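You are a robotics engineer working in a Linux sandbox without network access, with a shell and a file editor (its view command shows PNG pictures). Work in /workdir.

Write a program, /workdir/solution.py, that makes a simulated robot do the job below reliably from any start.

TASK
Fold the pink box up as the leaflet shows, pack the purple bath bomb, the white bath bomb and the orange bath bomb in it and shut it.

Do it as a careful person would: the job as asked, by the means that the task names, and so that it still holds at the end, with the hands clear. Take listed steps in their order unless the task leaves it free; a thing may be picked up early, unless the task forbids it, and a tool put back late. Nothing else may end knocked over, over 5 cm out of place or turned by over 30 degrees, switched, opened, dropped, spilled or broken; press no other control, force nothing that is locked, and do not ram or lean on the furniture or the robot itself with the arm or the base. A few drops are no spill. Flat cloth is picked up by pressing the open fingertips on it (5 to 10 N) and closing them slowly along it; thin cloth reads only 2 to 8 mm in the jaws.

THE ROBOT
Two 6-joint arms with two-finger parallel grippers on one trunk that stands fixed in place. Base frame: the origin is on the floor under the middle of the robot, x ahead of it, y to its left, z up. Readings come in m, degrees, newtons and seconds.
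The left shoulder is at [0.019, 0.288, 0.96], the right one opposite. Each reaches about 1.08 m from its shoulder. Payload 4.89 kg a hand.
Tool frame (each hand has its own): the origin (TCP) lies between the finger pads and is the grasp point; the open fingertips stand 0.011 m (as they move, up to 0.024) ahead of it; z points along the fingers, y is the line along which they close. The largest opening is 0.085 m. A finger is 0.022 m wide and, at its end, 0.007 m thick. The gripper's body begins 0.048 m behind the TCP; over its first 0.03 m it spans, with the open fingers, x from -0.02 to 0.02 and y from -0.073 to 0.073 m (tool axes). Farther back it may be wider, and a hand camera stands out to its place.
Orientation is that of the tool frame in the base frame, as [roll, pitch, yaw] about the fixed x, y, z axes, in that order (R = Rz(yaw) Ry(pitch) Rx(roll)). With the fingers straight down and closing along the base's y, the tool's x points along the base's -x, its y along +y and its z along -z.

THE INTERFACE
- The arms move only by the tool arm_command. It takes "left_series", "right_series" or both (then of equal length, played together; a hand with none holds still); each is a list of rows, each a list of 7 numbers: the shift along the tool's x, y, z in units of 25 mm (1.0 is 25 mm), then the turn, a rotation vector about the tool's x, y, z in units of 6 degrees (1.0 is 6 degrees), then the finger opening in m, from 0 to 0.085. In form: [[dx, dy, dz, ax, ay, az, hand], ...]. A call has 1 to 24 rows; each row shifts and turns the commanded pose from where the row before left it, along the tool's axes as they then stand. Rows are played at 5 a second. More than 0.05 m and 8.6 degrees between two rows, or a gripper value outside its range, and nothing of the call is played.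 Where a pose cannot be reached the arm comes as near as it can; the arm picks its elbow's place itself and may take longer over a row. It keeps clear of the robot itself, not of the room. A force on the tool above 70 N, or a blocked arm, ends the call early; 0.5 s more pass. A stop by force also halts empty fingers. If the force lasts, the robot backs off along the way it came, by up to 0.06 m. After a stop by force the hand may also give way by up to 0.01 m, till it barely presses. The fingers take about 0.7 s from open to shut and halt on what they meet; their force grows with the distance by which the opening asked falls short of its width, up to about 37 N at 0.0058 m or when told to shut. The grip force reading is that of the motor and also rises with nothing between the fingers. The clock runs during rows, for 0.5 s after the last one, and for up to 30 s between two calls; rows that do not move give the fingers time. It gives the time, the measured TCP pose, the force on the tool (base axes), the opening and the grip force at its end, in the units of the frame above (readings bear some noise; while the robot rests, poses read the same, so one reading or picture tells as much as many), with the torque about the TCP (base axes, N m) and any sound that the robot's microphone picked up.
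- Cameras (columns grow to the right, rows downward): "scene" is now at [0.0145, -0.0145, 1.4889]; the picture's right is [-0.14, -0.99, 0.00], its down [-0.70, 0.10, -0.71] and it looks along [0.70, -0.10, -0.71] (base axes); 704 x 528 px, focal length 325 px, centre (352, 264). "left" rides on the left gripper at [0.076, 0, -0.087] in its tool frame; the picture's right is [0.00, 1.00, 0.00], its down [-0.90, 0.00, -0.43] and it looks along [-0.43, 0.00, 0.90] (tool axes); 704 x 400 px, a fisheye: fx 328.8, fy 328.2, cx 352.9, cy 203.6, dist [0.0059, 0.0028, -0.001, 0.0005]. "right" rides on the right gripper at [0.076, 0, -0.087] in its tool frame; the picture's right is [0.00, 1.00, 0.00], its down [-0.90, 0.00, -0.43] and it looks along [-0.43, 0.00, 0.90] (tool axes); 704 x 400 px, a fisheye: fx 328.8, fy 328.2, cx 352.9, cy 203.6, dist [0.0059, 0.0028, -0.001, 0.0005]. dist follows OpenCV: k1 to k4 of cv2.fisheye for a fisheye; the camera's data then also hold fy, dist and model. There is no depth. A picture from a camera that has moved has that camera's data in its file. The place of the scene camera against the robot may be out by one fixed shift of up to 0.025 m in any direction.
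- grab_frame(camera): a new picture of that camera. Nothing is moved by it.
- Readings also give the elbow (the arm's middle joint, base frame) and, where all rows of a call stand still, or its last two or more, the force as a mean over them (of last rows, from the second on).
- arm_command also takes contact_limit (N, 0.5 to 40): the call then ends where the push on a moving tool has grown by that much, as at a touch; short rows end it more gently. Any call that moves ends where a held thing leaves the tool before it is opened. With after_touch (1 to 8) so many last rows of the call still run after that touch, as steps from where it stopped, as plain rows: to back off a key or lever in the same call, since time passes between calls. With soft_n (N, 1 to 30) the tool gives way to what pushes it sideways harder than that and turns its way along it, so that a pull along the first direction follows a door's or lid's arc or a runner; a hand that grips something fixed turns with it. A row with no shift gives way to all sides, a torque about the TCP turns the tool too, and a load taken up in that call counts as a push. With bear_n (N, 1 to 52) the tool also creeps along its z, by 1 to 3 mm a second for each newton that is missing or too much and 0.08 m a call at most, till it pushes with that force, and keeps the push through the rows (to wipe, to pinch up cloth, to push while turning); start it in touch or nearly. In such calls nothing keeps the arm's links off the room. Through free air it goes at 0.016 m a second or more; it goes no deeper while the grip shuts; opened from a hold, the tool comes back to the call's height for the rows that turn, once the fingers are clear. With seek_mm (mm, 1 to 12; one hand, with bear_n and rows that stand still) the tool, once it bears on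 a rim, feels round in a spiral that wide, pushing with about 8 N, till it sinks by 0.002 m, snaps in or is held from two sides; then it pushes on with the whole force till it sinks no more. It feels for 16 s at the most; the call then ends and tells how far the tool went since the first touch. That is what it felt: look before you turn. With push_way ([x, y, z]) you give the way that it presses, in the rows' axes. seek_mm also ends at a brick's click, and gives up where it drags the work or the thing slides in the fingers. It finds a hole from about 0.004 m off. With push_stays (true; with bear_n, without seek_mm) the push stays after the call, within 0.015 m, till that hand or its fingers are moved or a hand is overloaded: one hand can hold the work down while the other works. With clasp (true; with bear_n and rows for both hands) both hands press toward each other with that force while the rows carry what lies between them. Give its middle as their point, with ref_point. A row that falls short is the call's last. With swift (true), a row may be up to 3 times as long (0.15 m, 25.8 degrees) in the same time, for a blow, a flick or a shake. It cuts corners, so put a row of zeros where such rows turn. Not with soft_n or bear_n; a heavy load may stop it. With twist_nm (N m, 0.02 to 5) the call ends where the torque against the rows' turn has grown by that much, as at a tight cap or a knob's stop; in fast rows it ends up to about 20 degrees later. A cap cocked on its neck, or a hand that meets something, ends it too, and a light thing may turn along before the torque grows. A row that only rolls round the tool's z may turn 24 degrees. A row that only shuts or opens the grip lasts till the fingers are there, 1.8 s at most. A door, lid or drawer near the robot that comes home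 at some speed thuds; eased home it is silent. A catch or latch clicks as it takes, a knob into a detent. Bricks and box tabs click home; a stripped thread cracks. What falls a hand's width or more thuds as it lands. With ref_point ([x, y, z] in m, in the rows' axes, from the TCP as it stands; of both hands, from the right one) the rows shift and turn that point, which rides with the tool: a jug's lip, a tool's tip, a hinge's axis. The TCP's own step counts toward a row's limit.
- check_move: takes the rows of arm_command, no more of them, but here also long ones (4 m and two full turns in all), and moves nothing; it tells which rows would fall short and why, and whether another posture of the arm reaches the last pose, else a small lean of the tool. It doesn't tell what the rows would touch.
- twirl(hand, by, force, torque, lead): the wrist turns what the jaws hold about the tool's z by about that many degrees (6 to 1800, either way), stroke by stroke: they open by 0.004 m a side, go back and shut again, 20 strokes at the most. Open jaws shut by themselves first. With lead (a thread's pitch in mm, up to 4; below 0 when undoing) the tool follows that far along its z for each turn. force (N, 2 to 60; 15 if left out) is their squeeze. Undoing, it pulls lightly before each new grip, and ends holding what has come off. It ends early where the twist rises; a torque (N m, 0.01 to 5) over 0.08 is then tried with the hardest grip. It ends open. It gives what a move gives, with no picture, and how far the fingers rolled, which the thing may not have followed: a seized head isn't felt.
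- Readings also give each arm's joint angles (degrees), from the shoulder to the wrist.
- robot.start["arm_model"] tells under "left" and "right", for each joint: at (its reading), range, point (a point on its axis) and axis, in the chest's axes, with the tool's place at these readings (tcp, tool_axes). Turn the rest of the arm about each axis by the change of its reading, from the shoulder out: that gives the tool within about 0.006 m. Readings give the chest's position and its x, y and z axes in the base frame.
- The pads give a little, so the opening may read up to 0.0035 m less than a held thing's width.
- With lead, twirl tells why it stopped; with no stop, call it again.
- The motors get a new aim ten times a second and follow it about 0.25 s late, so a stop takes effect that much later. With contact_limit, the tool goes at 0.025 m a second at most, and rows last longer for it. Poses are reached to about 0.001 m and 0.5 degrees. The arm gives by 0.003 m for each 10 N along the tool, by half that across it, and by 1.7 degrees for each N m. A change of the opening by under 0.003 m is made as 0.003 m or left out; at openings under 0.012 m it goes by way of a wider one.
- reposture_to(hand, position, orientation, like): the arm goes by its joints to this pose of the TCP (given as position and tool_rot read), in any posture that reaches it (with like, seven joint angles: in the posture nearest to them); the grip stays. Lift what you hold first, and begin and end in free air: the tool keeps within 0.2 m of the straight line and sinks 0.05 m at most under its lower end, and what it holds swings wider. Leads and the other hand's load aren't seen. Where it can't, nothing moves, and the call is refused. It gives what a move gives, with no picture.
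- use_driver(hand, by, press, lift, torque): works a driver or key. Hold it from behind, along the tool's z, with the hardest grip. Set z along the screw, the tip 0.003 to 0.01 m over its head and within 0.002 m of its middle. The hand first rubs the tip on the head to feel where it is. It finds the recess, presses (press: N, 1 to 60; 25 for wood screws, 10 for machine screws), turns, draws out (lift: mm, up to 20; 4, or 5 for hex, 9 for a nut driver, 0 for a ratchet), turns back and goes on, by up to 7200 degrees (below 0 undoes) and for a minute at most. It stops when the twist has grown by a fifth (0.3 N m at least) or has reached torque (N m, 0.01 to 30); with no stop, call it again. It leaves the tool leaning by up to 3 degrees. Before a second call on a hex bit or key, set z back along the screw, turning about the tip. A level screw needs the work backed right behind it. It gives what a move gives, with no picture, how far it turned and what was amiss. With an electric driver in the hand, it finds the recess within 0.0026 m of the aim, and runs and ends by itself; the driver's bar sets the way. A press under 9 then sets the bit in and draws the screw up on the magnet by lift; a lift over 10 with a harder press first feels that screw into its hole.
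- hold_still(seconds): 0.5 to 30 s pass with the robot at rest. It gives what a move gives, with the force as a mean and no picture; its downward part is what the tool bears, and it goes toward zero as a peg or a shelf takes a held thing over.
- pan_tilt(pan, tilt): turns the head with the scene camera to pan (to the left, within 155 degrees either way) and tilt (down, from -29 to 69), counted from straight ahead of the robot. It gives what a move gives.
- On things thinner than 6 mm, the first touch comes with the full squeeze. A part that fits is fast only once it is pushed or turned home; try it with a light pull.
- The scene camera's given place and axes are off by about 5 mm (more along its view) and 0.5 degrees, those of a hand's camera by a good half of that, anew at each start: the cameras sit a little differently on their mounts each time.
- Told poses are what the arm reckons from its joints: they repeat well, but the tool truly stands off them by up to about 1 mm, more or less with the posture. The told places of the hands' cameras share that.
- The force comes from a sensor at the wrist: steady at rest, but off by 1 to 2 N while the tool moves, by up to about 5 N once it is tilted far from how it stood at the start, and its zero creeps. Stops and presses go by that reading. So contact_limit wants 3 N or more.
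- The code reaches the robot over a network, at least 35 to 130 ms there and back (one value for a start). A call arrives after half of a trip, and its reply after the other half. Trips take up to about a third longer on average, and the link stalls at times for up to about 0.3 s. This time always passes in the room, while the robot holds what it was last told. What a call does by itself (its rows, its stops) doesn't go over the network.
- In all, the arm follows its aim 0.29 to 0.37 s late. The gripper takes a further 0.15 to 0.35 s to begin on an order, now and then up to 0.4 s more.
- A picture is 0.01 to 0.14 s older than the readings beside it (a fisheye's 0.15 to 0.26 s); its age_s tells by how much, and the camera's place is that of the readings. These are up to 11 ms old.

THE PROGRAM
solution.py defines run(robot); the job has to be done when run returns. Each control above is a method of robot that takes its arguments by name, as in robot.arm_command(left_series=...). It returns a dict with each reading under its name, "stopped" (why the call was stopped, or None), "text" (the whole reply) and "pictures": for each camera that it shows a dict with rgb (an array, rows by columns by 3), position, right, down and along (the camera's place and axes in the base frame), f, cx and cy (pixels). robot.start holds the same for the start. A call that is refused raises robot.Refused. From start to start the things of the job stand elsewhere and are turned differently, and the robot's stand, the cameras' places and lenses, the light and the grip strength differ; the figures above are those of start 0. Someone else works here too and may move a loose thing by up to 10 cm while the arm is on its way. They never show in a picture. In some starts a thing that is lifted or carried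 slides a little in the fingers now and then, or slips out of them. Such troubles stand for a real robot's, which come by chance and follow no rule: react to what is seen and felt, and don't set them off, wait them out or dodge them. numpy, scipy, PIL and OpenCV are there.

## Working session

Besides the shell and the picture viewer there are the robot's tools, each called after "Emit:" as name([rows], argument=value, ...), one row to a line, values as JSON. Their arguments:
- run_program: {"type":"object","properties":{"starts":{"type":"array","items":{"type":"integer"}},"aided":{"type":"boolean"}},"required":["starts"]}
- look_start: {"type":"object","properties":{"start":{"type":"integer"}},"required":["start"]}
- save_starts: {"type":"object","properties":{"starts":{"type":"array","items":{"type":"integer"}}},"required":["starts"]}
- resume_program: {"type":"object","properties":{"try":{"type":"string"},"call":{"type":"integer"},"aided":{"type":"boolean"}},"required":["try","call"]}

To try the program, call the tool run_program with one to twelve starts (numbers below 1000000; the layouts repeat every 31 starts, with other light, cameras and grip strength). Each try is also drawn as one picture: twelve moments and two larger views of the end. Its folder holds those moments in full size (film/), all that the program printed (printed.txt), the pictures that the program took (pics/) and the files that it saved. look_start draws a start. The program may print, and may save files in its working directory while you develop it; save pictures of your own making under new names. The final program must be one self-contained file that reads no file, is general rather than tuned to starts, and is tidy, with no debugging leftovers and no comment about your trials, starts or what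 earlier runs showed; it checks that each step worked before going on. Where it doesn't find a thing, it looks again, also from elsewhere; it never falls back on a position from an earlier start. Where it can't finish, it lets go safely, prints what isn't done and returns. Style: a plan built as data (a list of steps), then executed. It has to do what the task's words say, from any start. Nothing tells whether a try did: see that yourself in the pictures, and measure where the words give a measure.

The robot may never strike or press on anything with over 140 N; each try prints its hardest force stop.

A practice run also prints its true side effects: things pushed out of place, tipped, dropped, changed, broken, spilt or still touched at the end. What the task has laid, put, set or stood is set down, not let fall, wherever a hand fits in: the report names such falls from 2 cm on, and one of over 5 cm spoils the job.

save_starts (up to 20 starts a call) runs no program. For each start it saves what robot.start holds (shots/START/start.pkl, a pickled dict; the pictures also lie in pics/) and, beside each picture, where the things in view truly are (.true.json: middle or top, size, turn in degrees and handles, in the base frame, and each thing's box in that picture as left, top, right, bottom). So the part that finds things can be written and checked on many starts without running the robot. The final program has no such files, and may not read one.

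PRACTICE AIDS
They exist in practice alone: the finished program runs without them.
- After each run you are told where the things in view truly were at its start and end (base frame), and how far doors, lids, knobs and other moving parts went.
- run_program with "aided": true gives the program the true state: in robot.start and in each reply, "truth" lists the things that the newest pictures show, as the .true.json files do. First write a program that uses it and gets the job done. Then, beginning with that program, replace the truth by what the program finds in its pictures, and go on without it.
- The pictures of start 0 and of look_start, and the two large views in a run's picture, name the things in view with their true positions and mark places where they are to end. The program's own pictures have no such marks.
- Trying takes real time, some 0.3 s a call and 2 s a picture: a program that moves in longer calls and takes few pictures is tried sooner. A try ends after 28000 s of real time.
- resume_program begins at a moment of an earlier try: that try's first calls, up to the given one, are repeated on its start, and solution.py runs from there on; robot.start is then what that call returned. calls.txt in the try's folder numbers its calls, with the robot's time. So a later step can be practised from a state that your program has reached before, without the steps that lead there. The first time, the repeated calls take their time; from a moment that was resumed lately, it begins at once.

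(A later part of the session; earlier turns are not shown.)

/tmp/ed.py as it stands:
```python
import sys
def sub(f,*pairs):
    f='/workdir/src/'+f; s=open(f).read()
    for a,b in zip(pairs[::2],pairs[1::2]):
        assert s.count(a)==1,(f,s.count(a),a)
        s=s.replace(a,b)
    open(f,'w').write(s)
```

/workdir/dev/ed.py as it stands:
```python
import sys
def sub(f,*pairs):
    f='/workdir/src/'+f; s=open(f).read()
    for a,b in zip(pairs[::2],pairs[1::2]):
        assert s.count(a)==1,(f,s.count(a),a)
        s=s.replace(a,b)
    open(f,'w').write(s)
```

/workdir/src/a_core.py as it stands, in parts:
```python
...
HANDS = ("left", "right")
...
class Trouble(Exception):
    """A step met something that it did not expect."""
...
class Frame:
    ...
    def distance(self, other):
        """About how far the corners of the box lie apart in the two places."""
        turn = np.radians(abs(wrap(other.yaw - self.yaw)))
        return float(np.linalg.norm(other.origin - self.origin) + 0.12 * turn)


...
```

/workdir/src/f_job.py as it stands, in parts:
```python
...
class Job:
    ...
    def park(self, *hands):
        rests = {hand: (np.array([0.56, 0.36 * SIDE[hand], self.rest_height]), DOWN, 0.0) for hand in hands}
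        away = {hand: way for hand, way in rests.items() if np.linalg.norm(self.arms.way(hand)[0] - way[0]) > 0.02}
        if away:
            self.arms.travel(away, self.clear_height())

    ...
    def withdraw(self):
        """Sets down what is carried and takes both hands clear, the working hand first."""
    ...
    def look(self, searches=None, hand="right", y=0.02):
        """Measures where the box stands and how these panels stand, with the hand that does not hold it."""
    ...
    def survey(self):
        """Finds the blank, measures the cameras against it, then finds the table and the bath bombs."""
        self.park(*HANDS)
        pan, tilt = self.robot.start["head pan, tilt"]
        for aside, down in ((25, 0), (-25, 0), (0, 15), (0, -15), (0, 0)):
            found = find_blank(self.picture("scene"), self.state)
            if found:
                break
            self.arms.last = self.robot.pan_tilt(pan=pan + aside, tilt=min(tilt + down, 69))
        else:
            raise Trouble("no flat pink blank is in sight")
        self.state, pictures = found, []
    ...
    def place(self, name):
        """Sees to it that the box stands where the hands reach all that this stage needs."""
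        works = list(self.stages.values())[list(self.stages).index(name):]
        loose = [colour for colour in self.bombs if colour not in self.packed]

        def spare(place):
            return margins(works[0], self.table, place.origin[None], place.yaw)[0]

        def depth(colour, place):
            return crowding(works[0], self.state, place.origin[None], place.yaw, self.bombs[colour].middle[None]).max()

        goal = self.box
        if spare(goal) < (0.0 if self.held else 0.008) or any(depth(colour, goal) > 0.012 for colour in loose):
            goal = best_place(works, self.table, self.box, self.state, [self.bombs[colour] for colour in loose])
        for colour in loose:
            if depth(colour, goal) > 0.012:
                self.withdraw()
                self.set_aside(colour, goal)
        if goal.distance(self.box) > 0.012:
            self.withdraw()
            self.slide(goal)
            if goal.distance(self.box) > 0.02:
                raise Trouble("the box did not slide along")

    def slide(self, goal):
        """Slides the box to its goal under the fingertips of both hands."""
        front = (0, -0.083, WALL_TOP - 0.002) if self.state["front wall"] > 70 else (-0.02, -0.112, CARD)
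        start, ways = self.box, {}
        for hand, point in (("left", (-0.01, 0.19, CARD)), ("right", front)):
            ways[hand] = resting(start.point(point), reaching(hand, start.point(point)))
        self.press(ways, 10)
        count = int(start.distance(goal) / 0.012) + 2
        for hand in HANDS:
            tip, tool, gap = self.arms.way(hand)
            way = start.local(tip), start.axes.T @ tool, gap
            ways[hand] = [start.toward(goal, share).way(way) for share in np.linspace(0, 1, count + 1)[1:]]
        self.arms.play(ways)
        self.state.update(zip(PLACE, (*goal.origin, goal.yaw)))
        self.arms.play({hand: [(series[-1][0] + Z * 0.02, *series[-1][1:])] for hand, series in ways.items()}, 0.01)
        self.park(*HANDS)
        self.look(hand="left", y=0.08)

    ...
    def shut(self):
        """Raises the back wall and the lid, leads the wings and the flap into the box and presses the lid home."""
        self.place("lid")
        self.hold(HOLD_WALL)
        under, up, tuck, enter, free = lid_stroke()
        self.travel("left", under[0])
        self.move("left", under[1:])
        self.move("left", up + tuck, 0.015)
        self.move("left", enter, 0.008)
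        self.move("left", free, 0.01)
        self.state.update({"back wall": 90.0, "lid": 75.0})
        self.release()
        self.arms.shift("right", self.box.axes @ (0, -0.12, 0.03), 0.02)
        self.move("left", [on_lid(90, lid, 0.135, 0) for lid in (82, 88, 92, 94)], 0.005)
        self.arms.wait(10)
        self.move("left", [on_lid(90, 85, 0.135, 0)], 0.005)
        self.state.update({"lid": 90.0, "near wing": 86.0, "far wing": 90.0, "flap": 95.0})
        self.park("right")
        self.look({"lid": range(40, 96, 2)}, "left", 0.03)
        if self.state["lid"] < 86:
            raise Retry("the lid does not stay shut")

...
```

Emit:
run_program(starts=[5,2], aided=true)

```text
start 5: the program ran to its end; ended at 65 s after 31 calls; force stops 0; side effects: none; picture: runs/042_start5/film.png
truly, at the start (base frame, m): pink box middle [0.76, 0.071, 0.741], turned 31.0 degrees; purple bath bomb middle [0.703, -0.198, 0.75], turned -72.0 degrees; pink box inside top [0.759, 0.073, 0.743], turned 31.0 degrees; white bath bomb middle [0.825, -0.185, 0.751], turned 148.0 degrees; orange bath bomb middle [1.004, -0.127, 0.75], turned -159.0 degrees; pink box left lid wing middle [0.562, 0.211, 0.741], turned to 0.0 degrees (shut 90.0, open 0.0); pink box left back ear middle [0.611, 0.111, 0.741], turned to 0.0 degrees (shut 90.0, open 0.0); pink box lid middle [0.646, 0.258, 0.741], turned to -0.0 degrees (shut 90.0, open 0.0); pink box lid flap middle [0.593, 0.346, 0.741], turned to 0.0 degrees (shut 90.0, open 0.0); pink box back wall middle [0.702, 0.167, 0.741], turned to -0.0 degrees (shut 90.0, open 0.0); pink box left side middle [0.669, 0.015, 0.741], turned to 0.0 degrees (shut 90.0, open 0.0); pink box right lid wing middle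 [0.727, 0.312, 0.741], turned to 0.0 degrees (shut 90.0, open 0.0); pink box left front ear middle [0.727, -0.081, 0.741], turned to -0.0 degrees (shut 90.0, open 0.0); pink box right back ear middle [0.793, 0.222, 0.741], turned to 0.0 degrees (shut 90.0, open 0.0); pink box right side middle [0.852, 0.127, 0.741], turned to -0.0 degrees (shut 90.0, open 0.0)
truly, at the end (base frame, m): pink box middle [0.726, 0.092, 0.742], turned 11.0 degrees; purple bath bomb middle [0.703, -0.198, 0.75], turned -72.0 degrees; pink box inside top [0.726, 0.093, 0.743], turned 11.0 degrees; white bath bomb middle [0.825, -0.185, 0.751], turned 148.0 degrees; orange bath bomb middle [1.004, -0.127, 0.75], turned -159.0 degrees; pink box back wall middle [0.706, 0.202, 0.742], turned to -0.1 degrees (shut 90.0, open 0.0); pink box right back ear middle [0.811, 0.221, 0.742], turned to 0.0 degrees (shut 90.0, open 0.0); pink box left back ear middle [0.601, 0.182, 0.742], turned to 0.0 degrees (shut 90.0, open 0.0); pink box lid middle [0.686, 0.307, 0.741], turned to 0.0 degrees (shut 90.0, open 0.0); pink box right side middle [0.832, 0.111, 0.742], turned to 0.0 degrees (shut 90.0, open 0.0); pink box left side middle [0.621, 0.072, 0.742], turned to 0.1 degrees (shut 90.0, open 0.0); pink box right lid wing middle [0.781, 0.328, 0.742], turned to 0.2 degrees (shut 90.0, open 0.0); pink box left lid wing middle [0.59, 0.293, 0.742], turned to 0.1 degrees (shut 90.0, open 0.0); pink box front wall middle [0.747, -0.019, 0.742], turned to 0.0 degrees (shut 90.0, open 0.0); pink box right front ear middle [0.852, 0.001, 0.742], turned to 0.1 degrees (shut 90.0, open 0.0); pink box left front ear middle [0.642, -0.038, 0.742], turned to 0.1 degrees (shut 90.0, open 0.0)
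truly, parts that move: pink box left lid wing turns from 90 (shut) to 0 (open) degrees: 0 at the start, 0 to 0.1 on the way, 0.1 at the end; pink box left back ear turns from 90 (shut) to 0 (open) degrees: 0 at the start, 0 to 0 on the way, 0 at the end; pink box lid turns from 90 (shut) to 0 (open) degrees: -0 at the start, -0 to 0.1 on the way, 0 at the end; pink box lid flap turns from 90 (shut) to 0 (open) degrees: 0 at the start, 0 to 0.2 on the way, 0.2 at the end; pink box back wall turns from 90 (shut) to 0 (open) degrees: -0 at the start, -0.1 to -0 on the way, -0.1 at the end; pink box left side turns from 90 (shut) to 0 (open) degrees: 0 at the start, 0 to 0.1 on the way, 0.1 at the end; pink box right lid wing turns from 90 (shut) to 0 (open) degrees: 0 at the start, 0 to 0.2 on the way, 0.2 at the end; pink box left front ear turns from 90 (shut) to 0 (open) degrees: -0 at the start, -0 to 0.1 on the way, 0.1 at the end

start 2: the program ran to its end; ended at 66 s after 31 calls; force stops 0; side effects: none; picture: runs/042_start2/film.png
truly, at the start (base frame, m): pink box middle [0.859, 0.227, 0.741], turned -2.0 degrees; purple bath bomb middle [0.772, -0.13, 0.75], turned 161.0 degrees; pink box inside top [0.859, 0.228, 0.743], turned -2.0 degrees; white bath bomb middle [0.904, -0.148, 0.751], turned -137.0 degrees; orange bath bomb middle [0.966, -0.069, 0.75], turned 169.0 degrees; pink box left back ear middle [0.756, 0.342, 0.741], turned to 0.0 degrees (shut 90.0, open 0.0); pink box left side middle [0.752, 0.23, 0.741], turned to -0.0 degrees (shut 90.0, open 0.0); pink box left lid wing middle [0.769, 0.452, 0.741], turned to 0.0 degrees (shut 90.0, open 0.0); pink box left front ear middle [0.749, 0.118, 0.741], turned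 to -0.0 degrees (shut 90.0, open 0.0); pink box back wall middle [0.863, 0.339, 0.741], turned to -0.0 degrees (shut 90.0, open 0.0); pink box lid middle [0.866, 0.446, 0.741], turned to 0.0 degrees (shut 90.0, open 0.0)
truly, at the end (base frame, m): pink box middle [0.795, 0.162, 0.742], turned -1.0 degrees; purple bath bomb middle [0.772, -0.13, 0.75], turned 161.0 degrees; pink box inside top [0.795, 0.163, 0.743], turned -1.0 degrees; white bath bomb middle [0.904, -0.148, 0.751], turned -137.0 degrees; orange bath bomb middle [0.966, -0.069, 0.75], turned 169.0 degrees; pink box back wall middle [0.797, 0.274, 0.741], turned to 0.0 degrees (shut 90.0, open 0.0); pink box left back ear middle [0.69, 0.275, 0.742], turned to 0.1 degrees (shut 90.0, open 0.0); pink box left side middle [0.688, 0.163, 0.742], turned to 0.1 degrees (shut 90.0, open 0.0); pink box right back ear middle [0.904, 0.272, 0.742], turned to 0.0 degrees (shut 90.0, open 0.0); pink box right side middle [0.902, 0.16, 0.742], turned to 0.1 degrees (shut 90.0, open 0.0); pink box lid middle [0.798, 0.381, 0.741], turned to 0.0 degrees (shut 90.0, open 0.0); pink box front wall middle [0.794, 0.05, 0.742], turned to -0.0 degrees (shut 90.0, open 0.0); pink box left lid wing middle [0.702, 0.386, 0.742], turned to 0.4 degrees (shut 90.0, open 0.0); pink box right lid wing middle [0.895, 0.383, 0.742], turned to 0.2 degrees (shut 90.0, open 0.0); pink box left front ear middle [0.687, 0.051, 0.742], turned to 0.0 degrees (shut 90.0, open 0.0); pink box wall top middle [0.793, 0.021, 0.742], turned to 0.5 degrees (shut 90.0, open 0.0)
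truly, parts that move: pink box left back ear turns from 90 (shut) to 0 (open) degrees: 0 at the start, 0 to 0.1 on the way, 0.1 at the end; pink box left side turns from 90 (shut) to 0 (open) degrees: -0 at the start, -0 to 0.1 on the way, 0.1 at the end; pink box left lid wing turns from 90 (shut) to 0 (open) degrees: 0 at the start, 0 to 0.4 on the way, 0.4 at the end; pink box left front ear turns from 90 (shut) to 0 (open) degrees: -0 at the start, -0 to -0 on the way, 0 at the end; pink box back wall turns from 90 (shut) to 0 (open) degrees: -0 at the start, -0 to -0 on the way, 0 at the end; pink box lid turns from 90 (shut) to 0 (open) degrees: 0 at the start, 0 to 0 on the way, 0 at the end; pink box right back ear turns from 90 (shut) to 0 (open) degrees: 0 at the start, 0 to 0 on the way, 0 at the end; pink box right lid wing turns from 90 (shut) to 0 (open) degrees: 0 at the start, 0 to 0.2 on the way, 0.2 at the end
```

```bash
cd /workdir; cat runs/042_start5/log.txt runs/042_start2/log.txt
```

```text
== 0 find the blank and the bath bombs (call 0, real 0s)
  1 2s travel<park l[559.9 360.1 1077.3] F[0.5 0.5 -0.4] g0 r[560.0 -359.6 1076.9] F[-0.1 -0.1 0.1] g0 box[760.1 71.0]31.3 
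  3 5s view<survey l[-2.7 103.9 239.3] F[-0.3 0.4 -0.1] g0 
  5 9s view<survey l[13.7 227.8 151.7] F[-1.1 0.2 0.4] g0 box[0.1 -2.1]0.1 
  7 14s view<survey l[-5.6 -6.9 180.1] F[-0.4 -0.0 0.4] g0 box[0.1 -2.1]0.1 
  8 15s view<survey l[-5.6 -6.8 180.2] F[-0.2 0.4 0.4] g0 box[0.1 -2.1]0.1 
  10 18s travel<feel_height l[0.8 39.8 37.4] F[-1.4 0.2 0.5] g0 box[0.1 -2.1]0.1 
  11 21s feel_height<survey l[1.1 39.8 1.9] F[-1.8 -0.2 1.7] g0 box[0.1 -2.1]0.1  stopped in row 2 (left hand): the force on the tool changed by as much as was asked; the commanded pose now lies on the row's line, as far along as the tool got
  12 22s feel_height<survey l[1.1 39.7 1.7] F[-2.1 0.7 6.6] g0 box[0.3 -2.2]0.2 
  13 25s travel<park l[-22.2 348.2 337.9] F[-0.3 -0.4 0.0] g0 box[-0.2 -2.2]0.0 
  14 28s view<survey r[-26.4 -1.3 237.8] F[-0.3 -0.4 0.4] g0 box[0.1 -2.1]0.1 
  16 32s view<survey r[3.5 -135.7 151.9] F[-0.4 0.0 0.5] g0 box[0.0 -2.1]0.1 
  18 37s view<survey r[1.7 -31.7 182.1] F[-0.6 -0.6 0.3] g0 box[0.1 -2.1]0.1 
  20 41s travel<park r[-395.3 -267.0 337.6] F[-0.1 0.2 0.2] g0 box[-0.2 -2.2]0.0 
 * bombs p[-195 -196]e[-7 -1] w[-79 -252]e[-1 -0] o[103 -294]e[-3 2]
 * survey @(0.760,0.071,0.7399,31.5) err[-0.3 0.1 -0.1]0.30  cpu5.5
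 * mounts [1.6 10.1 5.5][-0.038 -0.045 0.038 0.002] [-0.9 -0.4 1.7][0.119 -0.089 -0.360 0.008] [0.2 -0.2 2.6][0.176 0.258 -0.331 0.013] table [0.5718 0.0701 0.7399] 0.25 [-0.47  0.71]
== 1 fold up the near side (call 22, real 63s)
 * slide to [0.6998 0.1009 0.7399] 0.25
  23 49s travel<press l[-9.3 191.3 74.3] F[-1.6 -1.1 0.6] g0 r[-19.3 -111.7 74.2] F[1.6 0.1 0.9] g0 
  24 52s press<slide l[-10.2 190.1 11.7] F[-1.7 0.0 0.6] g0 r[-20.0 -111.9 12.3] F[1.2 0.1 0.6] g0 
  25 53s press<slide l[-9.8 189.7 7.1] F[-2.1 -0.4 9.5] g0 r[-19.6 -112.3 7.3] F[0.9 0.3 7.1] g0 
  26 54s press<slide l[-9.8 189.7 7.1] F[-3.1 0.5 10.7] g0 r[-19.6 -112.3 7.2] F[-0.9 0.4 10.5] g0 
  27 57s slide<place l[53.2 224.0 7.1] F[-5.4 0.5 11.7] g0 r[-108.2 -30.0 7.4] F[4.8 -3.5 8.8] g0 box[-17.0 34.9]-20.6 
  28 58s slide<place l[-10.4 189.6 22.0] F[-1.7 -1.1 0.2] g0 r[-19.9 -111.7 21.5] F[1.0 1.5 -0.5] g0 box[26.2 -9.3]10.3 
  29 62s travel<park l[-139.1 258.1 337.0] F[-0.3 -0.3 0.0] g0 r[-143.5 -460.9 336.0] F[-0.2 0.1 0.1] g0 box[26.2 -9.4]10.3 
  30 64s view<look l[10.6 80.3 181.5] F[0.0 0.1 0.5] g0 box[26.2 -9.1]10.3 
 * see left BAD mis0.105 @(0.700,0.101,0.7399,0.2) err[-24.1 13.7 -0.1]-10.34  cpu0.1
 * see left ok mis0.000 @(0.726,0.091,0.7399,10.7) err[-0.1 -0.6 -0.1]0.12  cpu0.2
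!! Trouble the box did not slide along
Traceback (most recent call last):
  File "solution.py", line 1657, in action
    try: getattr(Job, step.action.__name__)(job, *a)
         ~~~~~~~~~~~~~~~~~~~~~~~~~~~~~~~~~~^^^^^^^^^
  File "solution.py", line 1270, in fold
    self.place(stage_name)
    ~~~~~~~~~~^^^^^^^^^^^^
  File "solution.py", line 1228, in place
    raise Trouble("the box did not slide along")
<run_path>.Trouble: the box did not slide along

== end real 92s {'ns': 0.1, 'fs': 0.0, 'nw': 0.1, 'fw': 0.2, 'nbe': 0.0, 'nfe': 0.1, 'fbe': 0.0, 'ffe': 0.1, 'FW': 0.0, 'BW': -0.1, 'lid': 0.0}
== 0 find the blank and the bath bombs (call 0, real 0s)
  1 2s travel<park l[559.7 360.4 1063.1] F[0.3 -0.3 -0.6] g0 r[559.8 -359.7 1062.8] F[0.2 0.3 -0.4] g0 box[859.2 226.6]-2.0 
  3 5s view<survey l[-5.0 100.6 239.5] F[0.2 -0.3 -0.1] g0 box[-1.8 -7.7]0.3 
  5 9s view<survey l[4.2 235.0 152.7] F[0.2 0.4 -0.5] g0 box[2.2 0.2]-0.1 
  7 14s view<survey l[-0.4 -8.7 180.7] F[-0.0 0.6 -0.2] g0 box[2.2 0.2]-0.0 
  8 15s view<survey l[-0.4 -8.6 180.7] F[0.1 0.6 -0.2] g0 box[2.2 0.2]-0.0 
  10 19s travel<feel_height l[0.6 39.7 37.9] F[0.4 1.0 0.4] g0 box[2.2 0.2]-0.0 
  11 21s feel_height<survey l[0.6 39.8 4.6] F[1.6 0.8 0.7] g0 box[2.5 0.2]-0.0  stopped in row 2 (left hand): the force on the tool changed by as much as was asked; the commanded pose now lies on the row's line, as far along as the tool got
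  12 22s feel_height<survey l[0.6 39.8 4.4] F[0.1 1.4 5.3] g0 box[2.5 0.2]-0.0 
  13 25s travel<park l[-300.9 123.4 324.1] F[0.2 -0.4 0.2] g0 box[2.3 0.3]-0.2 
  14 29s view<survey r[-65.8 -56.8 222.4] F[0.2 -0.3 0.4] g0 box[2.4 0.3]0.1 
  16 32s view<survey r[-20.2 -153.0 148.1] F[0.2 0.5 0.3] g0 box[2.5 0.2]-0.0 
  18 38s view<survey r[-51.6 -71.7 171.2] F[-0.1 -0.1 0.2] g0 box[2.4 0.3]0.1 
  20 42s travel<park r[-277.6 -594.9 324.6] F[-0.1 0.4 -0.2] g0 box[2.3 0.3]-0.2 
 * bombs p[-74 -351]e[0 8] w[53 -370]e[-5 3] o[113 -290]e[-5 2]
 * survey @(0.859,0.227,0.7398,-2.0) err[-0.6 0.0 -0.2]-0.03  cpu5.5
 * mounts [3.7 4.1 1.5][0.013 0.121 -0.056 -0.001] [-0.2 -0.9 0.7][-0.193 -0.005 0.228 0.007] [-1.2 -1.6 0.6][-0.040 -0.019 0.029 0.007] table [0.6746 0.2282 0.7398] -0.5 [-0.62  0.55]
== 1 fold up the near side (call 22, real 66s)
 * slide to [0.7786 0.1466 0.7398] -0.5
  23 50s travel<press l[-10.6 191.0 74.1] F[-0.1 0.9 -0.2] g0 r[-19.5 -112.8 73.5] F[-0.1 0.3 0.8] g0 
  24 53s press<slide l[-9.0 189.5 12.7] F[-0.0 0.5 -0.4] g0 r[-19.8 -112.3 11.8] F[0.1 0.5 0.8] g0 
  25 54s press<slide l[-9.2 189.4 7.4] F[-0.7 0.6 7.2] g0 r[-19.5 -112.3 6.3] F[-0.4 0.3 5.2] g0 
  26 55s press<slide l[-9.2 189.4 7.4] F[-1.1 0.5 9.1] g0 r[-19.5 -112.4 6.3] F[1.2 0.8 9.1] g0 
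  27 58s slide<place l[-90.0 108.5 7.3] F[3.5 4.3 8.6] g0 r[-92.8 -193.5 6.2] F[2.8 3.7 11.0] g0 box[-59.7 -65.6]1.2 
  28 60s slide<place l[-9.7 189.7 22.1] F[0.6 0.7 -0.9] g0 r[-20.0 -112.1 19.6] F[0.4 0.3 0.3] g0 box[16.4 15.1]-0.3 
  29 63s travel<park l[-220.9 212.5 322.9] F[0.8 0.7 -0.6] g0 r[-215.6 -508.8 322.0] F[-0.2 0.4 -0.4] g0 box[16.3 15.1]-0.4 
  30 66s view<look l[10.0 79.9 180.1] F[-0.6 0.6 0.0] g0 box[16.5 15.2]-0.2 
 * see left ok mis0.000 @(0.795,0.161,0.7398,-0.9) err[-0.5 -1.0 -0.2]-0.22  cpu0.1
!! Trouble the box did not slide along
Traceback (most recent call last):
  File "solution.py", line 1657, in action
    try: getattr(Job, step.action.__name__)(job, *a)
         ~~~~~~~~~~~~~~~~~~~~~~~~~~~~~~~~~~^^^^^^^^^
  File "solution.py", line 1270, in fold
    self.place(stage_name)
    ~~~~~~~~~~^^^^^^^^^^^^
  File "solution.py", line 1228, in place
    raise Trouble("the box did not slide along")
<run_path>.Trouble: the box did not slide along

== end real 94s {'ns': 0.1, 'fs': 0.1, 'nw': 0.4, 'fw': 0.2, 'nbe': 0.1, 'nfe': 0.0, 'fbe': 0.0, 'FW': -0.0, 'wt': 0.5, 'BW': 0.0, 'lid': 0.0}
```

```bash
cd /workdir && python3 - <<'E'
exec(open('/workdir/dev/ed.py').read())
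sub('f_job.py',
'''        if goal.distance(self.box) > 0.012:
            self.withdraw()
            self.slide(goal)
            if goal.distance(self.box) > 0.02:
                raise Trouble("the box did not slide along")
''','''        for _ in range(4):
            if goal.distance(self.box) < 0.012:
                return
            self.withdraw()
            self.slide(goal)
        raise Trouble("the box does not slide along")
''',
'count = int(start.distance(goal) / 0.012) + 2','count = int(start.distance(goal) / 0.025) + 2',
'''        self.park(*HANDS)
        self.look(hand="left", y=0.08)''','''        self.park("right")
        self.look(hand="left", y=0.08)''')
E
./build strict stop=9 resume=042_start5:22
```

```text
1679 lines 224479 bytes
```

Emit:
resume_program(try="042_start5", call=22, aided=true)

```text
start 5: the program ran to its end; ended at 396 s after 138 calls; force stops 0; side effects: kueh box is still touched; picture: runs/043_start5/film.png
truly, at the start (base frame, m): pink box middle [0.76, 0.071, 0.741], turned 31.0 degrees; purple bath bomb middle [0.703, -0.198, 0.75], turned -72.0 degrees; pink box inside top [0.759, 0.073, 0.743], turned 31.0 degrees; white bath bomb middle [0.825, -0.185, 0.751], turned 148.0 degrees; orange bath bomb middle [1.004, -0.127, 0.75], turned -159.0 degrees; pink box left lid wing middle [0.562, 0.211, 0.741], turned to 0.0 degrees (shut 90.0, open 0.0); pink box left back ear middle [0.611, 0.111, 0.741], turned to 0.0 degrees (shut 90.0, open 0.0); pink box lid middle [0.646, 0.258, 0.741], turned to -0.0 degrees (shut 90.0, open 0.0); pink box lid flap middle [0.593, 0.346, 0.741], turned to 0.0 degrees (shut 90.0, open 0.0); pink box back wall middle [0.702, 0.167, 0.741], turned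 to -0.0 degrees (shut 90.0, open 0.0); pink box left side middle [0.669, 0.015, 0.741], turned to 0.0 degrees (shut 90.0, open 0.0); pink box right lid wing middle [0.727, 0.312, 0.741], turned to 0.0 degrees (shut 90.0, open 0.0); pink box left front ear middle [0.727, -0.081, 0.741], turned to -0.0 degrees (shut 90.0, open 0.0); pink box right back ear middle [0.793, 0.222, 0.741], turned to 0.0 degrees (shut 90.0, open 0.0); pink box right side middle [0.852, 0.127, 0.741], turned to -0.0 degrees (shut 90.0, open 0.0)
truly, at the end (base frame, m): pink box middle [0.698, 0.1, 0.741], turned 3.0 degrees; purple bath bomb middle [0.703, -0.198, 0.75], turned -72.0 degrees; pink box inside top [0.698, 0.101, 0.743], turned 3.0 degrees; white bath bomb middle [0.825, -0.185, 0.751], turned 148.0 degrees; orange bath bomb middle [1.004, -0.127, 0.75], turned -159.0 degrees; pink box left back ear middle [0.639, 0.181, 0.768], turned to 87.4 degrees (shut 90.0, open 0.0); pink box right back ear middle [0.747, 0.188, 0.768], turned to 87.3 degrees (shut 90.0, open 0.0); pink box back wall middle [0.691, 0.212, 0.742], turned to 0.4 degrees (shut 90.0, open 0.0); pink box left side middle [0.616, 0.095, 0.767], turned to 88.3 degrees (shut 90.0, open 0.0); pink box right side middle [0.781, 0.105, 0.767], turned to 86.9 degrees (shut 90.0, open 0.0); pink box left front ear middle [0.65, 0.013, 0.768], turned to 88.7 degrees (shut 90.0, open 0.0); pink box right front ear middle [0.757, 0.019, 0.769], turned to 88.7 degrees (shut 90.0, open 0.0); pink box inner wall middle [0.704, 0.003, 0.8], turned to 71.8 degrees (shut 90.0, open 0.0); pink box front wall middle [0.704, -0.002, 0.762], turned to 51.9 degrees (shut 90.0, open 0.0); pink box wall top middle [0.705, -0.019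, 0.785], turned to 28.8 degrees (shut 90.0, open 0.0); pink box lid middle [0.685, 0.319, 0.742], turned to -0.4 degrees (shut 90.0, open 0.0)
truly, parts that move: pink box left lid wing turns from 90 (shut) to 0 (open) degrees: 0 at the start, 0 to 0.3 on the way, 0.3 at the end; pink box left back ear turns from 90 (shut) to 0 (open) degrees: 0 at the start, -33.1 to 151.9 on the way, 87.4 at the end; pink box lid turns from 90 (shut) to 0 (open) degrees: -0 at the start, -0.4 to 0.1 on the way, -0.4 at the end; pink box lid flap turns from 90 (shut) to 0 (open) degrees: 0 at the start, 0 to 0.3 on the way, 0.2 at the end; pink box back wall turns from 90 (shut) to 0 (open) degrees: -0 at the start, -0.1 to 0.4 on the way, 0.4 at the end; pink box left side turns from 90 (shut) to 0 (open) degrees: 0 at the start, 0 to 148 on the way, 88.3 at the end; pink box right lid wing turns from 90 (shut) to 0 (open) degrees: 0 at the start, 0 to 0.4 on the way, 0.4 at the end; pink box left front ear turns from 90 (shut) to 0 (open) degrees: -0 at the start, -33.1 to 154.6 on the way, 88.7 at the end
```

```bash
cd /workdir && cat > lg <<'E'
#!/bin/bash
# ./lg [run prefix] : log of a run, shortened
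d=$(ls -d /workdir/runs/${1}* | tail -1); [ -n "$1" ] && d=$(ls -d /workdir/runs/${1}*)
for x in $d; do echo "#### $x"; sed 's/stopped in row \([0-9]*\) (\(.\)[a-z]* hand): the force on the tool changed.*/TOUCH\1\2/' $x/log.txt; done
E
chmod +x lg; ./lg
```

```text
#### /workdir/runs/043_start5
== 1 fold up the near side (call 22, real 50s)
 * slide to [0.6998 0.1009 0.7399] 0.25
  23 48s travel<press l[-9.6 191.4 74.4] F[-1.2 0.6 -0.2] g0 r[-19.3 -112.2 74.3] F[1.3 0.2 0.9] g0 
  24 51s press<slide l[-9.9 190.1 12.1] F[-1.7 -0.6 0.1] g0 r[-19.7 -111.8 12.4] F[1.6 0.3 0.8] g0 
  25 52s press<slide l[-9.6 190.2 7.2] F[-3.6 0.4 10.7] g0 r[-19.8 -112.0 7.3] F[1.4 -0.3 7.1] g0 
  26 53s press<slide l[-9.6 190.2 7.2] F[-3.4 0.7 10.2] g0 r[-19.8 -112.0 7.2] F[-0.7 0.6 10.8] g0 
  27 55s slide<place l[53.9 224.7 7.2] F[-5.9 0.1 11.7] g0 r[-109.5 -30.0 7.3] F[4.4 -2.4 9.3] g0 box[-17.0 34.9]-20.6 
  28 57s slide<place l[-11.0 189.9 22.5] F[-1.0 -0.9 0.4] g0 r[-20.6 -112.8 21.5] F[1.4 1.8 -0.4] g0 box[26.5 -9.2]10.5 
  29 60s travel<park r[-142.5 -460.4 336.7] F[-0.1 -0.2 0.2] g0 box[26.6 -9.2]10.5 
  30 63s view<look l[11.0 80.1 181.1] F[-0.2 -0.1 0.3] g0 box[26.6 -9.1]10.5 
 * see left BAD mis0.107 @(0.700,0.101,0.7399,0.2) err[-24.5 13.8 -0.1]-10.49  cpu0.2
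 * see left ok mis0.000 @(0.726,0.091,0.7399,10.9) err[-0.4 -0.6 -0.1]0.17  cpu0.2
  32 66s travel<park l[-112.3 295.8 335.2] F[0.1 -0.3 0.0] g0 
 * slide to [0.6998 0.1009 0.7399] 0.25
  33 69s travel<press l[-10.2 191.2 75.3] F[-1.3 -0.9 0.7] g0 r[-19.1 -113.4 74.7] F[1.0 0.6 1.5] g0 
  34 72s press<slide l[-9.7 189.8 12.8] F[-1.1 -0.6 0.4] g0 r[-19.5 -111.4 11.9] F[1.4 0.5 0.6] g0 
  35 73s press<slide l[-9.6 189.9 7.4] F[-1.5 -0.9 10.4] g0 r[-19.4 -111.6 7.4] F[-0.1 0.6 8.6] g0 
  36 74s press<slide l[-9.6 189.9 7.4] F[-2.0 -1.3 9.8] g0 r[-19.4 -111.7 7.4] F[2.2 0.4 9.1] g0 
  37 76s slide<place l[1.1 202.3 7.2] F[-4.7 -0.8 8.7] g0 r[-62.3 -91.7 7.4] F[5.1 -2.4 9.9] g0 box[-13.2 11.2]-6.9 
  38 77s slide<place l[-9.0 189.8 22.7] F[-1.4 -0.7 -0.1] g0 r[-20.3 -112.3 21.1] F[1.3 1.0 -0.4] g0 box[10.4 -1.2]3.4 
  39 80s travel<park r[-143.1 -459.9 336.4] F[-0.3 0.4 -0.1] g0 box[10.5 -1.2]3.4 
  40 83s view<look l[10.8 79.4 181.7] F[-0.2 0.3 0.1] g0 box[10.5 -1.2]3.5 
 * see left ok mis0.000 @(0.709,0.099,0.7399,3.9) err[-1.1 -0.3 -0.1]0.20  cpu0.2
  42 85s travel<park l[-132.2 269.4 336.0] F[0.2 0.1 0.1] g0 
 * slide to [0.6998 0.1009 0.7399] 0.25
  43 88s travel<press l[-8.4 191.4 75.7] F[-1.8 -1.4 0.4] g0 r[-21.2 -111.5 75.5] F[1.3 0.8 0.7] g0 
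  44 92s press<slide l[-10.3 189.6 12.9] F[-0.6 -1.4 0.7] g0 r[-20.1 -111.2 12.3] F[1.1 0.8 0.9] g0 
  45 92s press<slide l[-9.4 189.6 7.1] F[-2.9 -1.2 8.9] g0 r[-19.9 -111.3 7.5] F[-0.2 0.4 9.0] g0 
  46 93s press<slide l[-9.4 189.6 7.0] F[-0.1 -1.7 10.7] g0 r[-19.9 -111.3 7.5] F[2.1 0.3 9.6] g0 
  47 94s slide<place l[-8.1 191.5 7.2] F[-2.8 -4.2 10.8] g0 r[-34.1 -108.5 7.4] F[5.8 -0.5 10.0] g0 box[-3.0 2.3]-1.8 
  48 96s slide<place l[-10.8 190.2 21.6] F[-0.8 -1.5 -0.1] g0 r[-20.8 -112.2 21.6] F[0.8 1.1 0.1] g0 box[5.5 0.6]1.5 
  49 99s travel<park r[-142.4 -460.7 336.1] F[0.0 0.1 0.0] g0 box[5.6 0.6]1.5 
  50 102s view<look l[10.1 79.4 181.2] F[0.5 0.4 0.9] g0 box[5.6 0.6]1.5 
 * see left ok mis0.000 @(0.704,0.101,0.7399,2.0) err[-1.0 -0.6 -0.1]0.23  cpu0.2
  52 104s travel<park l[-135.8 263.2 336.4] F[0.6 0.3 0.0] g0 
  53 108s travel<press r[-0.9 0.8 74.2] F[-0.4 -2.3 2.2] g0 
  54 111s press<hold r[0.1 -0.2 12.3] F[-0.1 -1.5 2.3] g0 
  55 113s press<hold r[-0.0 -0.1 5.4] F[-10.6 -3.4 39.4] g0 
  56 114s press<hold r[-0.0 -0.1 5.3] F[-2.0 0.5 43.8] g0 
  57 117s view<look l[12.2 90.9 182.4] F[0.0 0.7 0.9] g0 
 * see left ok mis0.002 @(0.704,0.102,0.7399,1.9) err[-0.9 0.1 -0.1]0.16  cpu0.2
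  59 121s travel<travel l[-146.3 8.7 93.0] F[-1.3 0.5 0.9] g0 
  60 122s prise<fold l[-145.8 9.5 7.7] F[-1.1 0.5 1.1] g0 
  61 124s prise<fold l[-139.2 9.9 2.2] F[-15.1 1.5 3.4] g0 
  62 127s prise<fold l[-103.4 9.6 43.0] F[-1.6 0.3 0.8] g0 ns:3
  63 129s fold<action l[-147.4 9.6 44.7] F[-0.9 0.1 1.0] g0 
  64 134s fold<action l[-49.8 9.6 22.6] F[-1.3 -0.2 1.8] g0 
  65 144s wait<fold l[-49.9 9.6 22.6] F[-1.3 0.3 1.8] g0 r[0.2 -1.1 5.3] F[-0.9 -0.1 43.8] g0 
  66 147s fold<action l[-118.3 10.3 93.0] F[-1.2 0.5 0.7] g0 
  67 150s view<look l[10.8 90.4 181.1] F[-0.1 -0.4 0.5] g0 
 * see left ok mis0.003 @(0.705,0.101,0.7399,1.9) err[-1.0 -0.4 -0.1]0.25 ns:1/3 cpu0.3
!! Retry the near side stands at only 1 degrees
== 1 fold up the near side (call 68, real 173s)
  69 154s travel<travel l[-145.5 9.5 93.8] F[-0.6 0.1 0.8] g0 
  70 155s prise<fold l[-145.8 9.1 7.5] F[-0.7 0.1 0.7] g0 
  71 157s prise<fold l[-139.8 9.7 2.1] F[-15.3 1.2 4.5] g0 
  72 161s prise<fold l[-106.2 9.3 47.6] F[-11.6 -0.3 14.1] g0 ns:65
  73 162s fold<action l[-147.5 9.6 44.8] F[-1.0 0.5 0.8] g0 ns:29
  74 167s fold<action l[-52.5 9.4 26.8] F[-10.8 -1.3 14.9] g0 ns:144 nbe:-19 nfe:-19
  75 178s wait<fold l[-51.3 9.6 25.0] F[-6.2 -1.9 9.9] g0 r[0.6 -1.0 5.2] F[2.3 -0.8 43.0] g0 ns:148 nbe:-33 nfe:-33
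  76 180s fold<action l[-118.7 9.8 93.0] F[-0.2 0.2 0.0] g0 ns:88 nbe:-16 nfe:-16
  77 184s view<look l[11.0 90.0 180.9] F[0.0 0.0 -0.1] g0 
 * see left ok mis0.007 @(0.705,0.101,0.7399,1.7) err[-1.2 -0.3 -0.1]-0.01 ns:88 nbe:0/-16 nfe:0/-16 cpu0.3
== 2 fold up the far side (call 78, real 216s)
  79 188s travel<travel l[145.5 9.8 93.6] F[0.0 0.4 1.0] g0 
  80 189s prise<fold l[145.4 8.7 7.3] F[-1.1 0.2 0.8] g0 
  81 191s prise<fold l[138.1 9.0 3.7] F[12.7 -1.3 4.9] g0 
  82 194s prise<fold l[108.4 9.8 48.6] F[9.4 0.0 12.1] g0 fs:63
  83 196s fold<action l[147.5 8.6 44.4] F[-0.6 0.5 0.6] g0 fs:29
  84 201s fold<action l[53.9 9.3 29.2] F[5.7 2.0 12.3] g0 fs:142 fbe:-15 ffe:-15
  85 211s wait<fold l[52.4 9.1 27.3] F[3.3 2.4 9.9] g0 r[-0.9 -1.0 5.3] F[-1.6 -1.9 43.9] g0 fs:146 fbe:-26 ffe:-26
  86 214s fold<action l[119.1 9.0 93.4] F[-1.8 0.3 0.3] g0 fs:86 fbe:-12 ffe:-12
  87 218s view<look l[11.4 89.3 181.3] F[-0.2 0.2 -0.1] g0 
 * see left ok mis0.012 @(0.705,0.101,0.7399,2.3) err[-0.5 -0.6 -0.1]0.50 ns:88 fs:86 nbe:0/-16 nfe:0/-16 fbe:0/-12 ffe:0/-12 cpu0.3
== 3 fold in the far back ear (call 88, real 263s)
  89 221s travel<travel l[145.8 118.4 90.6] F[-1.2 -0.8 0.1] g12 
  90 222s fold_ear<action l[146.3 117.7 18.9] F[-1.3 0.1 1.0] g12 
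  91 228s fold_ear<action l[71.2 81.0 19.9] F[3.4 6.5 1.1] g35 fs:92 fbe:116
  92 229s fold_ear<action l[70.1 64.0 22.3] F[-0.5 2.9 1.3] g35 fbe:137
  93 235s fold_ear<action l[74.8 63.4 23.3] F[1.0 2.6 2.3] g22 fs:94 fbe:151
  94 238s fold_ear<action l[71.6 118.4 89.0] F[-0.6 -1.1 0.9] g34 fs:87 fbe:88
  95 242s view<look l[10.6 90.2 180.5] F[-0.2 0.6 0.5] g0 
 * see left ok mis0.008 @(0.703,0.102,0.7399,3.0) err[-0.8 -0.2 -0.1]0.11 ns:88 fs:86/87 nbe:0/-16 nfe:0/-16 fbe:87 ffe:0/-12 cpu0.3
== 4 fold in the near back ear (call 96, real 296s)
  97 246s travel<travel l[-146.5 117.4 90.3] F[-0.9 0.2 1.3] g12 
  98 247s fold_ear<action l[-145.7 118.1 19.1] F[-0.7 0.3 1.3] g12 
  99 252s fold_ear<action l[-69.1 78.3 19.7] F[-1.5 1.1 -0.2] g34 ns:85 nbe:119
  100 253s fold_ear<action l[-69.3 63.5 22.1] F[-0.9 0.3 0.6] g34 nbe:136
  101 259s fold_ear<action l[-74.4 63.2 22.2] F[-0.8 -0.4 0.6] g20 ns:87 nbe:152
  102 262s fold_ear<action l[-71.5 118.9 90.3] F[-0.6 1.1 0.0] g35 nbe:88
  103 266s view<look l[9.9 90.5 181.8] F[0.5 0.1 0.6] g0 
 * see left ok mis0.005 @(0.704,0.102,0.7399,3.1) err[-0.6 -0.1 -0.1]0.17 ns:87 fs:86 nbe:87 nfe:0/-16 fbe:87 ffe:0/-12 cpu0.4
== 5 fold in the far front ear (call 104, real 329s)
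  105 269s travel<park l[-128.5 265.7 336.8] F[-0.3 -0.1 0.2] g0 
  106 270s release<hold r[-3.0 -2.8 13.5] F[-0.1 -1.4 1.8] g0 
  107 272s travel<press r[-0.2 -176.8 75.5] F[-0.4 -1.2 2.0] g0 
  108 275s press<hold r[0.0 -175.8 11.5] F[-0.5 -1.6 1.8] g0 
  109 277s press<hold r[0.3 -175.7 4.0] F[-10.3 -1.6 35.2] g0 
  110 278s press<hold r[0.3 -175.7 4.0] F[-2.2 -0.1 40.8] g0 
  111 281s view<look l[12.2 -0.3 182.0] F[-0.5 -0.3 0.8] g0 
 * see left ok mis0.005 @(0.702,0.100,0.7399,2.9) err[-1.0 -1.3 -0.1]0.16 ns:87 fs:86 nbe:87/88 nfe:0/-16 fbe:86/88 ffe:0/-12 cpu0.3
  113 284s travel<travel l[146.5 -117.3 89.6] F[-1.9 -0.6 1.1] g12 
  114 286s fold_ear<action l[145.9 -118.2 19.4] F[-1.7 -0.3 -0.1] g12 
  115 291s fold_ear<action l[69.3 -70.7 21.3] F[0.6 -3.0 0.6] g35 box[-1.7 2.0]0.5 fs:92 ffe:134 FW:-2
  116 292s fold_ear<action l[68.8 -62.5 21.7] F[-0.2 -1.9 1.1] g34 box[-2.1 1.8]0.8 ffe:141
  117 298s fold_ear<action l[75.4 -62.5 22.7] F[2.8 -1.7 1.5] g20 box[-2.3 1.8]0.8 ffe:158 FW:0
  118 301s fold_ear<action l[71.7 -117.9 90.0] F[-1.8 -0.4 1.1] g34 box[-2.7 1.9]1.0 ns:88 fs:87 ffe:92
  119 305s view<look l[10.6 0.7 181.8] F[0.2 -0.0 -0.3] g0 box[-2.7 1.9]0.9 
 * see left ok mis0.001 @(0.698,0.100,0.7399,4.0) err[-0.9 -1.3 -0.1]0.09 ns:87 fs:87 nbe:86/88 nfe:0/-16 fbe:86/87 ffe:93/92 cpu0.4
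== 6 fold in the near front ear (call 120, real 379s)
  121 308s travel<travel l[-145.1 -118.0 89.9] F[-0.4 0.2 0.2] g12 
  122 310s fold_ear<action l[-146.7 -118.6 18.9] F[-1.1 0.6 0.3] g12 
  123 315s fold_ear<action l[-69.0 -72.1 20.9] F[-1.6 -1.0 0.7] g34 ns:85 nfe:134
  124 316s fold_ear<action l[-69.3 -63.9 22.0] F[-1.5 -0.8 0.8] g35 nfe:140
  125 322s fold_ear<action l[-74.6 -63.4 21.8] F[-0.3 0.2 1.1] g20 ns:87 nfe:155
  126 325s fold_ear<action l[-72.1 -118.9 90.2] F[-1.3 0.2 -0.3] g34 nfe:90
  127 329s view<look l[11.0 -0.4 181.4] F[-0.5 -0.3 0.1] g0 
 * see left ok mis0.000 @(0.698,0.100,0.7399,3.9) err[-1.3 -1.1 -0.1]0.03 ns:87 fs:87 nbe:86/88 nfe:91 fbe:86/87 ffe:93 cpu0.4
== 7 prise up the inner wall (call 128, real 417s)
  129 332s travel<park l[-120.4 267.4 337.1] F[0.5 0.2 0.3] g0 
  130 333s release<hold r[0.5 -174.3 15.3] F[-0.4 -1.4 1.5] g0 
  131 336s travel<park r[-168.3 -450.2 336.4] F[-0.4 0.0 0.2] g0 
  132 340s travel<press l[-0.0 19.9 75.2] F[-1.6 1.1 1.4] g0 
  133 343s press<hold l[0.1 20.2 12.0] F[-1.5 0.7 1.1] g0 
  134 345s press<hold l[0.2 20.0 4.1] F[-12.5 1.5 41.2] g0 
  135 346s press<hold l[0.2 20.1 4.1] F[-1.1 -0.4 43.6] g0 
  136 350s view<look r[13.0 -111.8 180.8] F[-0.4 -0.8 0.4] g0 
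 * see right ok mis0.026 @(0.697,0.100,0.7399,3.5) err[-1.5 -0.8 -0.1]-0.04 ns:87 fs:87 nbe:86/87 nfe:92/90 fbe:86/87 ffe:94/92 cpu0.3
  138 352s travel<travel r[0.4 -204.9 90.0] F[-0.5 -0.1 0.7] g0 
  139 354s prise<prise_open r[0.2 -205.2 3.9] F[-0.1 0.1 0.9] g0 
  140 355s prise<prise_open r[-0.4 -197.8 0.0] F[-0.2 -9.8 4.8] g0 
  141 356s prise<prise_open r[-0.4 -197.4 0.0] F[-0.5 -13.0 5.2] g0 
  142 359s prise<prise_open r[0.2 -170.6 42.2] F[-3.7 -12.3 13.9] g0 box[1.5 2.3]0.3 wt:7 iw:53
  143 360s prise_open<action r[-0.6 -184.2 47.4] F[0.1 -0.3 0.1] g0 box[1.5 2.3]0.3 wt:0 iw:23
  144 362s view<look r[10.2 -110.3 181.3] F[-0.0 -0.4 0.0] g0 box[1.5 2.3]0.3 
 * see right ok mis0.027 @(0.697,0.101,0.7399,3.6) err[-1.1 -1.0 -0.1]-0.18 ns:87 fs:87 nbe:86/87 nfe:93/90 fbe:85/87 ffe:95/92 iw:21/23 cpu0.4
== 8 roll the front wall over and lock it (call 145, real 457s)
  146 366s travel<travel r[-0.2 -215.3 56.5] F[-0.4 -1.2 1.6] g0 
  147 368s lock_front<action r[0.3 -187.8 6.2] F[-0.3 -3.3 1.7] g0 FW:2 wt:3 iw:29
  148 374s lock_front<action r[0.3 -61.0 72.4] F[1.4 -3.7 3.2] g0 FW:90 wt:14 iw:52
  149 377s lock_front<action r[-0.2 -53.3 24.3] F[-0.6 12.2 -0.3] g0 ns:88 ffe:90 wt:21 iw:133
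  150 380s lock_front<action r[-0.1 -66.7 11.6] F[0.3 10.7 6.6] g0 fs:89 wt:53 iw:122
  151 382s lock_front<action r[0.1 -66.8 8.0] F[0.4 10.4 7.2] g0 
  152 383s lock_front<action r[0.2 -66.8 4.3] F[0.1 11.2 7.9] g0 wt:55 iw:121
  153 384s lock_front<action r[-0.1 -66.6 2.7] F[-1.6 10.3 14.0] g0 
  154 386s lock_front<action r[-0.2 -38.9 17.0] F[-0.3 0.3 0.4] g0 FW:83 wt:36 iw:95
  155 390s view<look r[10.5 -110.6 181.9] F[-0.4 -0.2 0.0] g0 fs:87 nfe:89 ffe:89 FW:52 wt:29 iw:72
 * see right BAD mis0.037 @(0.697,0.101,0.7399,3.6) err[-0.6 1.8 -0.1]0.24 ns:89 fs:89/87 nbe:86/87 nfe:89 fbe:85/87 ffe:89 FW:90/52 wt:80/29 iw:99/72 cpu0.4
 * see right BAD mis0.080 @(0.697,0.101,0.7399,3.6) err[-0.6 1.8 -0.1]0.24 ns:89 fs:89/87 nbe:86/87 nfe:89 fbe:85/87 ffe:89 FW:90/52 wt:80/29 iw:99/72 cpu0.5
  157 392s view<look r[6.2 -109.8 200.4] F[-0.1 -0.1 -0.2] g0 
 * see right BAD mis0.036 @(0.697,0.101,0.7399,3.6) err[-0.6 1.8 -0.1]0.24 ns:89 fs:89/87 nbe:86/87 nfe:89 fbe:85/87 ffe:89 FW:90/52 wt:80/29 iw:99/72 cpu0.4
 * see right BAD mis0.079 @(0.697,0.101,0.7399,3.6) err[-0.6 1.8 -0.1]0.24 ns:89 fs:89/87 nbe:86/87 nfe:89 fbe:85/87 ffe:89 FW:90/52 wt:80/29 iw:99/72 cpu0.5
  159 396s view<look r[1.9 -108.2 220.9] F[-0.0 -0.2 -0.5] g0 
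 * see right BAD mis0.033 @(0.697,0.101,0.7399,3.6) err[-0.6 1.8 -0.1]0.24 ns:89 fs:89/87 nbe:86/87 nfe:89 fbe:85/87 ffe:89 FW:90/52 wt:80/29 iw:99/72 cpu0.4
 * see right BAD mis0.068 @(0.697,0.101,0.7399,3.6) err[-0.6 1.8 -0.1]0.24 ns:89 fs:89/87 nbe:86/87 nfe:89 fbe:85/87 ffe:89 FW:90/52 wt:80/29 iw:99/72 cpu0.5
!! Trouble the box does not look as it should
Traceback (most recent call last):
  File "solution.py", line 1658, in action
    try: getattr(Job, step.action.__name__)(job, *a)
         ~~~~~~~~~~~~~~~~~~~~~~~~~~~~~~~~~~^^^^^^^^^
  File "solution.py", line 1330, in lock_front
    self.look({"front wall": range(30, 100, 3)})
    ~~~~~~~~~^^^^^^^^^^^^^^^^^^^^^^^^^^^^^^^^^^^
  File "solution.py", line 1147, in look
    raise Trouble("the box does not look as it should")
<run_path>.Trouble: the box does not look as it should

== end real 509s {'ns': 88.3, 'fs': 86.9, 'nbe': 87.4, 'nfe': 88.7, 'fbe': 87.3, 'ffe': 88.7, 'FW': 51.9, 'wt': 28.8, 'iw': 71.8, 'BW': 0.4, 'lid': -0.4}
```

```bash
cd /workdir && grep -n "def front" -A42 dev/steps*.py | head -120; ls runs/027*; grep -n -i "front\|click" -A1 runs/027*/log.txt | head -60
```

```text
dev/steps1.py:63:def front(b,h):
dev/steps1.py-64-    pt=flap(b,h,(0,-0.0865),(0,-1),0.105,DOWN,None,N=12,first=45)
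dev/steps1.py-65-    b.snap('right')
dev/steps1.py-66-def roll(b,h):
dev/steps1.py-67-    def A(y,z,g,l):
dev/steps1.py-68-        R=lean(l)@DOWN; return (np.array([0,y,z])-R[:,1]*g/2,R,g)
dev/steps1.py-69-    b.path(h,[A(-0.21,0.09,0.0,0),A(-0.21,0.02,0.0,0)]); b.ang()
dev/steps1.py-70-    b.path(h,[A(-0.0865-0.007-r*cosd(a),r*sind(a),0.0,0) for a,r in zip(np.arange(5,61,5),np.linspace(0.099,0.09,12))],tag='up'); b.ang()
dev/steps1.py-71-    b.path(h,[A(-0.0865-0.008-0.09*cosd(a),0.09*sind(a),g,l) for a,g,l in[(66,0.01,5),(72,0.02,10),(78,0.03,15),(84,0.04,20),(90,0.05,25)]],tag='up'); b.ang()
dev/steps1.py-72-    b.snap('right')
dev/steps1.py-73-    for k in [(-0.069,0.084,0.05,25),(-0.054,0.069,0.05,25),(-0.045,0.054,0.05,25),(-0.049,0.035,0.043,15),(-0.061,0.020,0.029,5),(-0.070,0.017,0.019,0),(-0.076,0.017,0.013,0),(-0.079,0.017,0.008,0)]:
dev/steps1.py-74-        b.path(h,[A(*k)]*2,step=0.005,tag='roll'); b.ang(); print(b.last['right_gripper_force'])
dev/steps1.py-75-    b.snap('left')
dev/steps1.py-76-    b.path(h,[A(-0.068,0.017,0.03,0)]*4+[A(-0.068,0.1,0.03,0)]); b.ang()
dev/steps1.py-77-def refresh(b,cam='scene'):
dev/steps1.py-78-    b.snap(cam); b.boxframe()
calls.txt
film
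film.png
log.txt
pics
printed.txt
solution.py
24:217s -0.083 r tip[ -0.7 -69.   15.3] err[-0.7  3.  12.3] F[-5.6  4.6 22.7] g0.0  heard: click, click
25-     {'fw': 89.6, 'iw': 99.7, 'lbe': 88.2, 'lfe': 89.6, 'ls': 88.7, 'lid': -0.5, 'rbe': 88.3, 'rfe': 89.6, 'rs': 88.8, 'wt': 80.7} box [ 0. -2.  1.] -0.0 0
```

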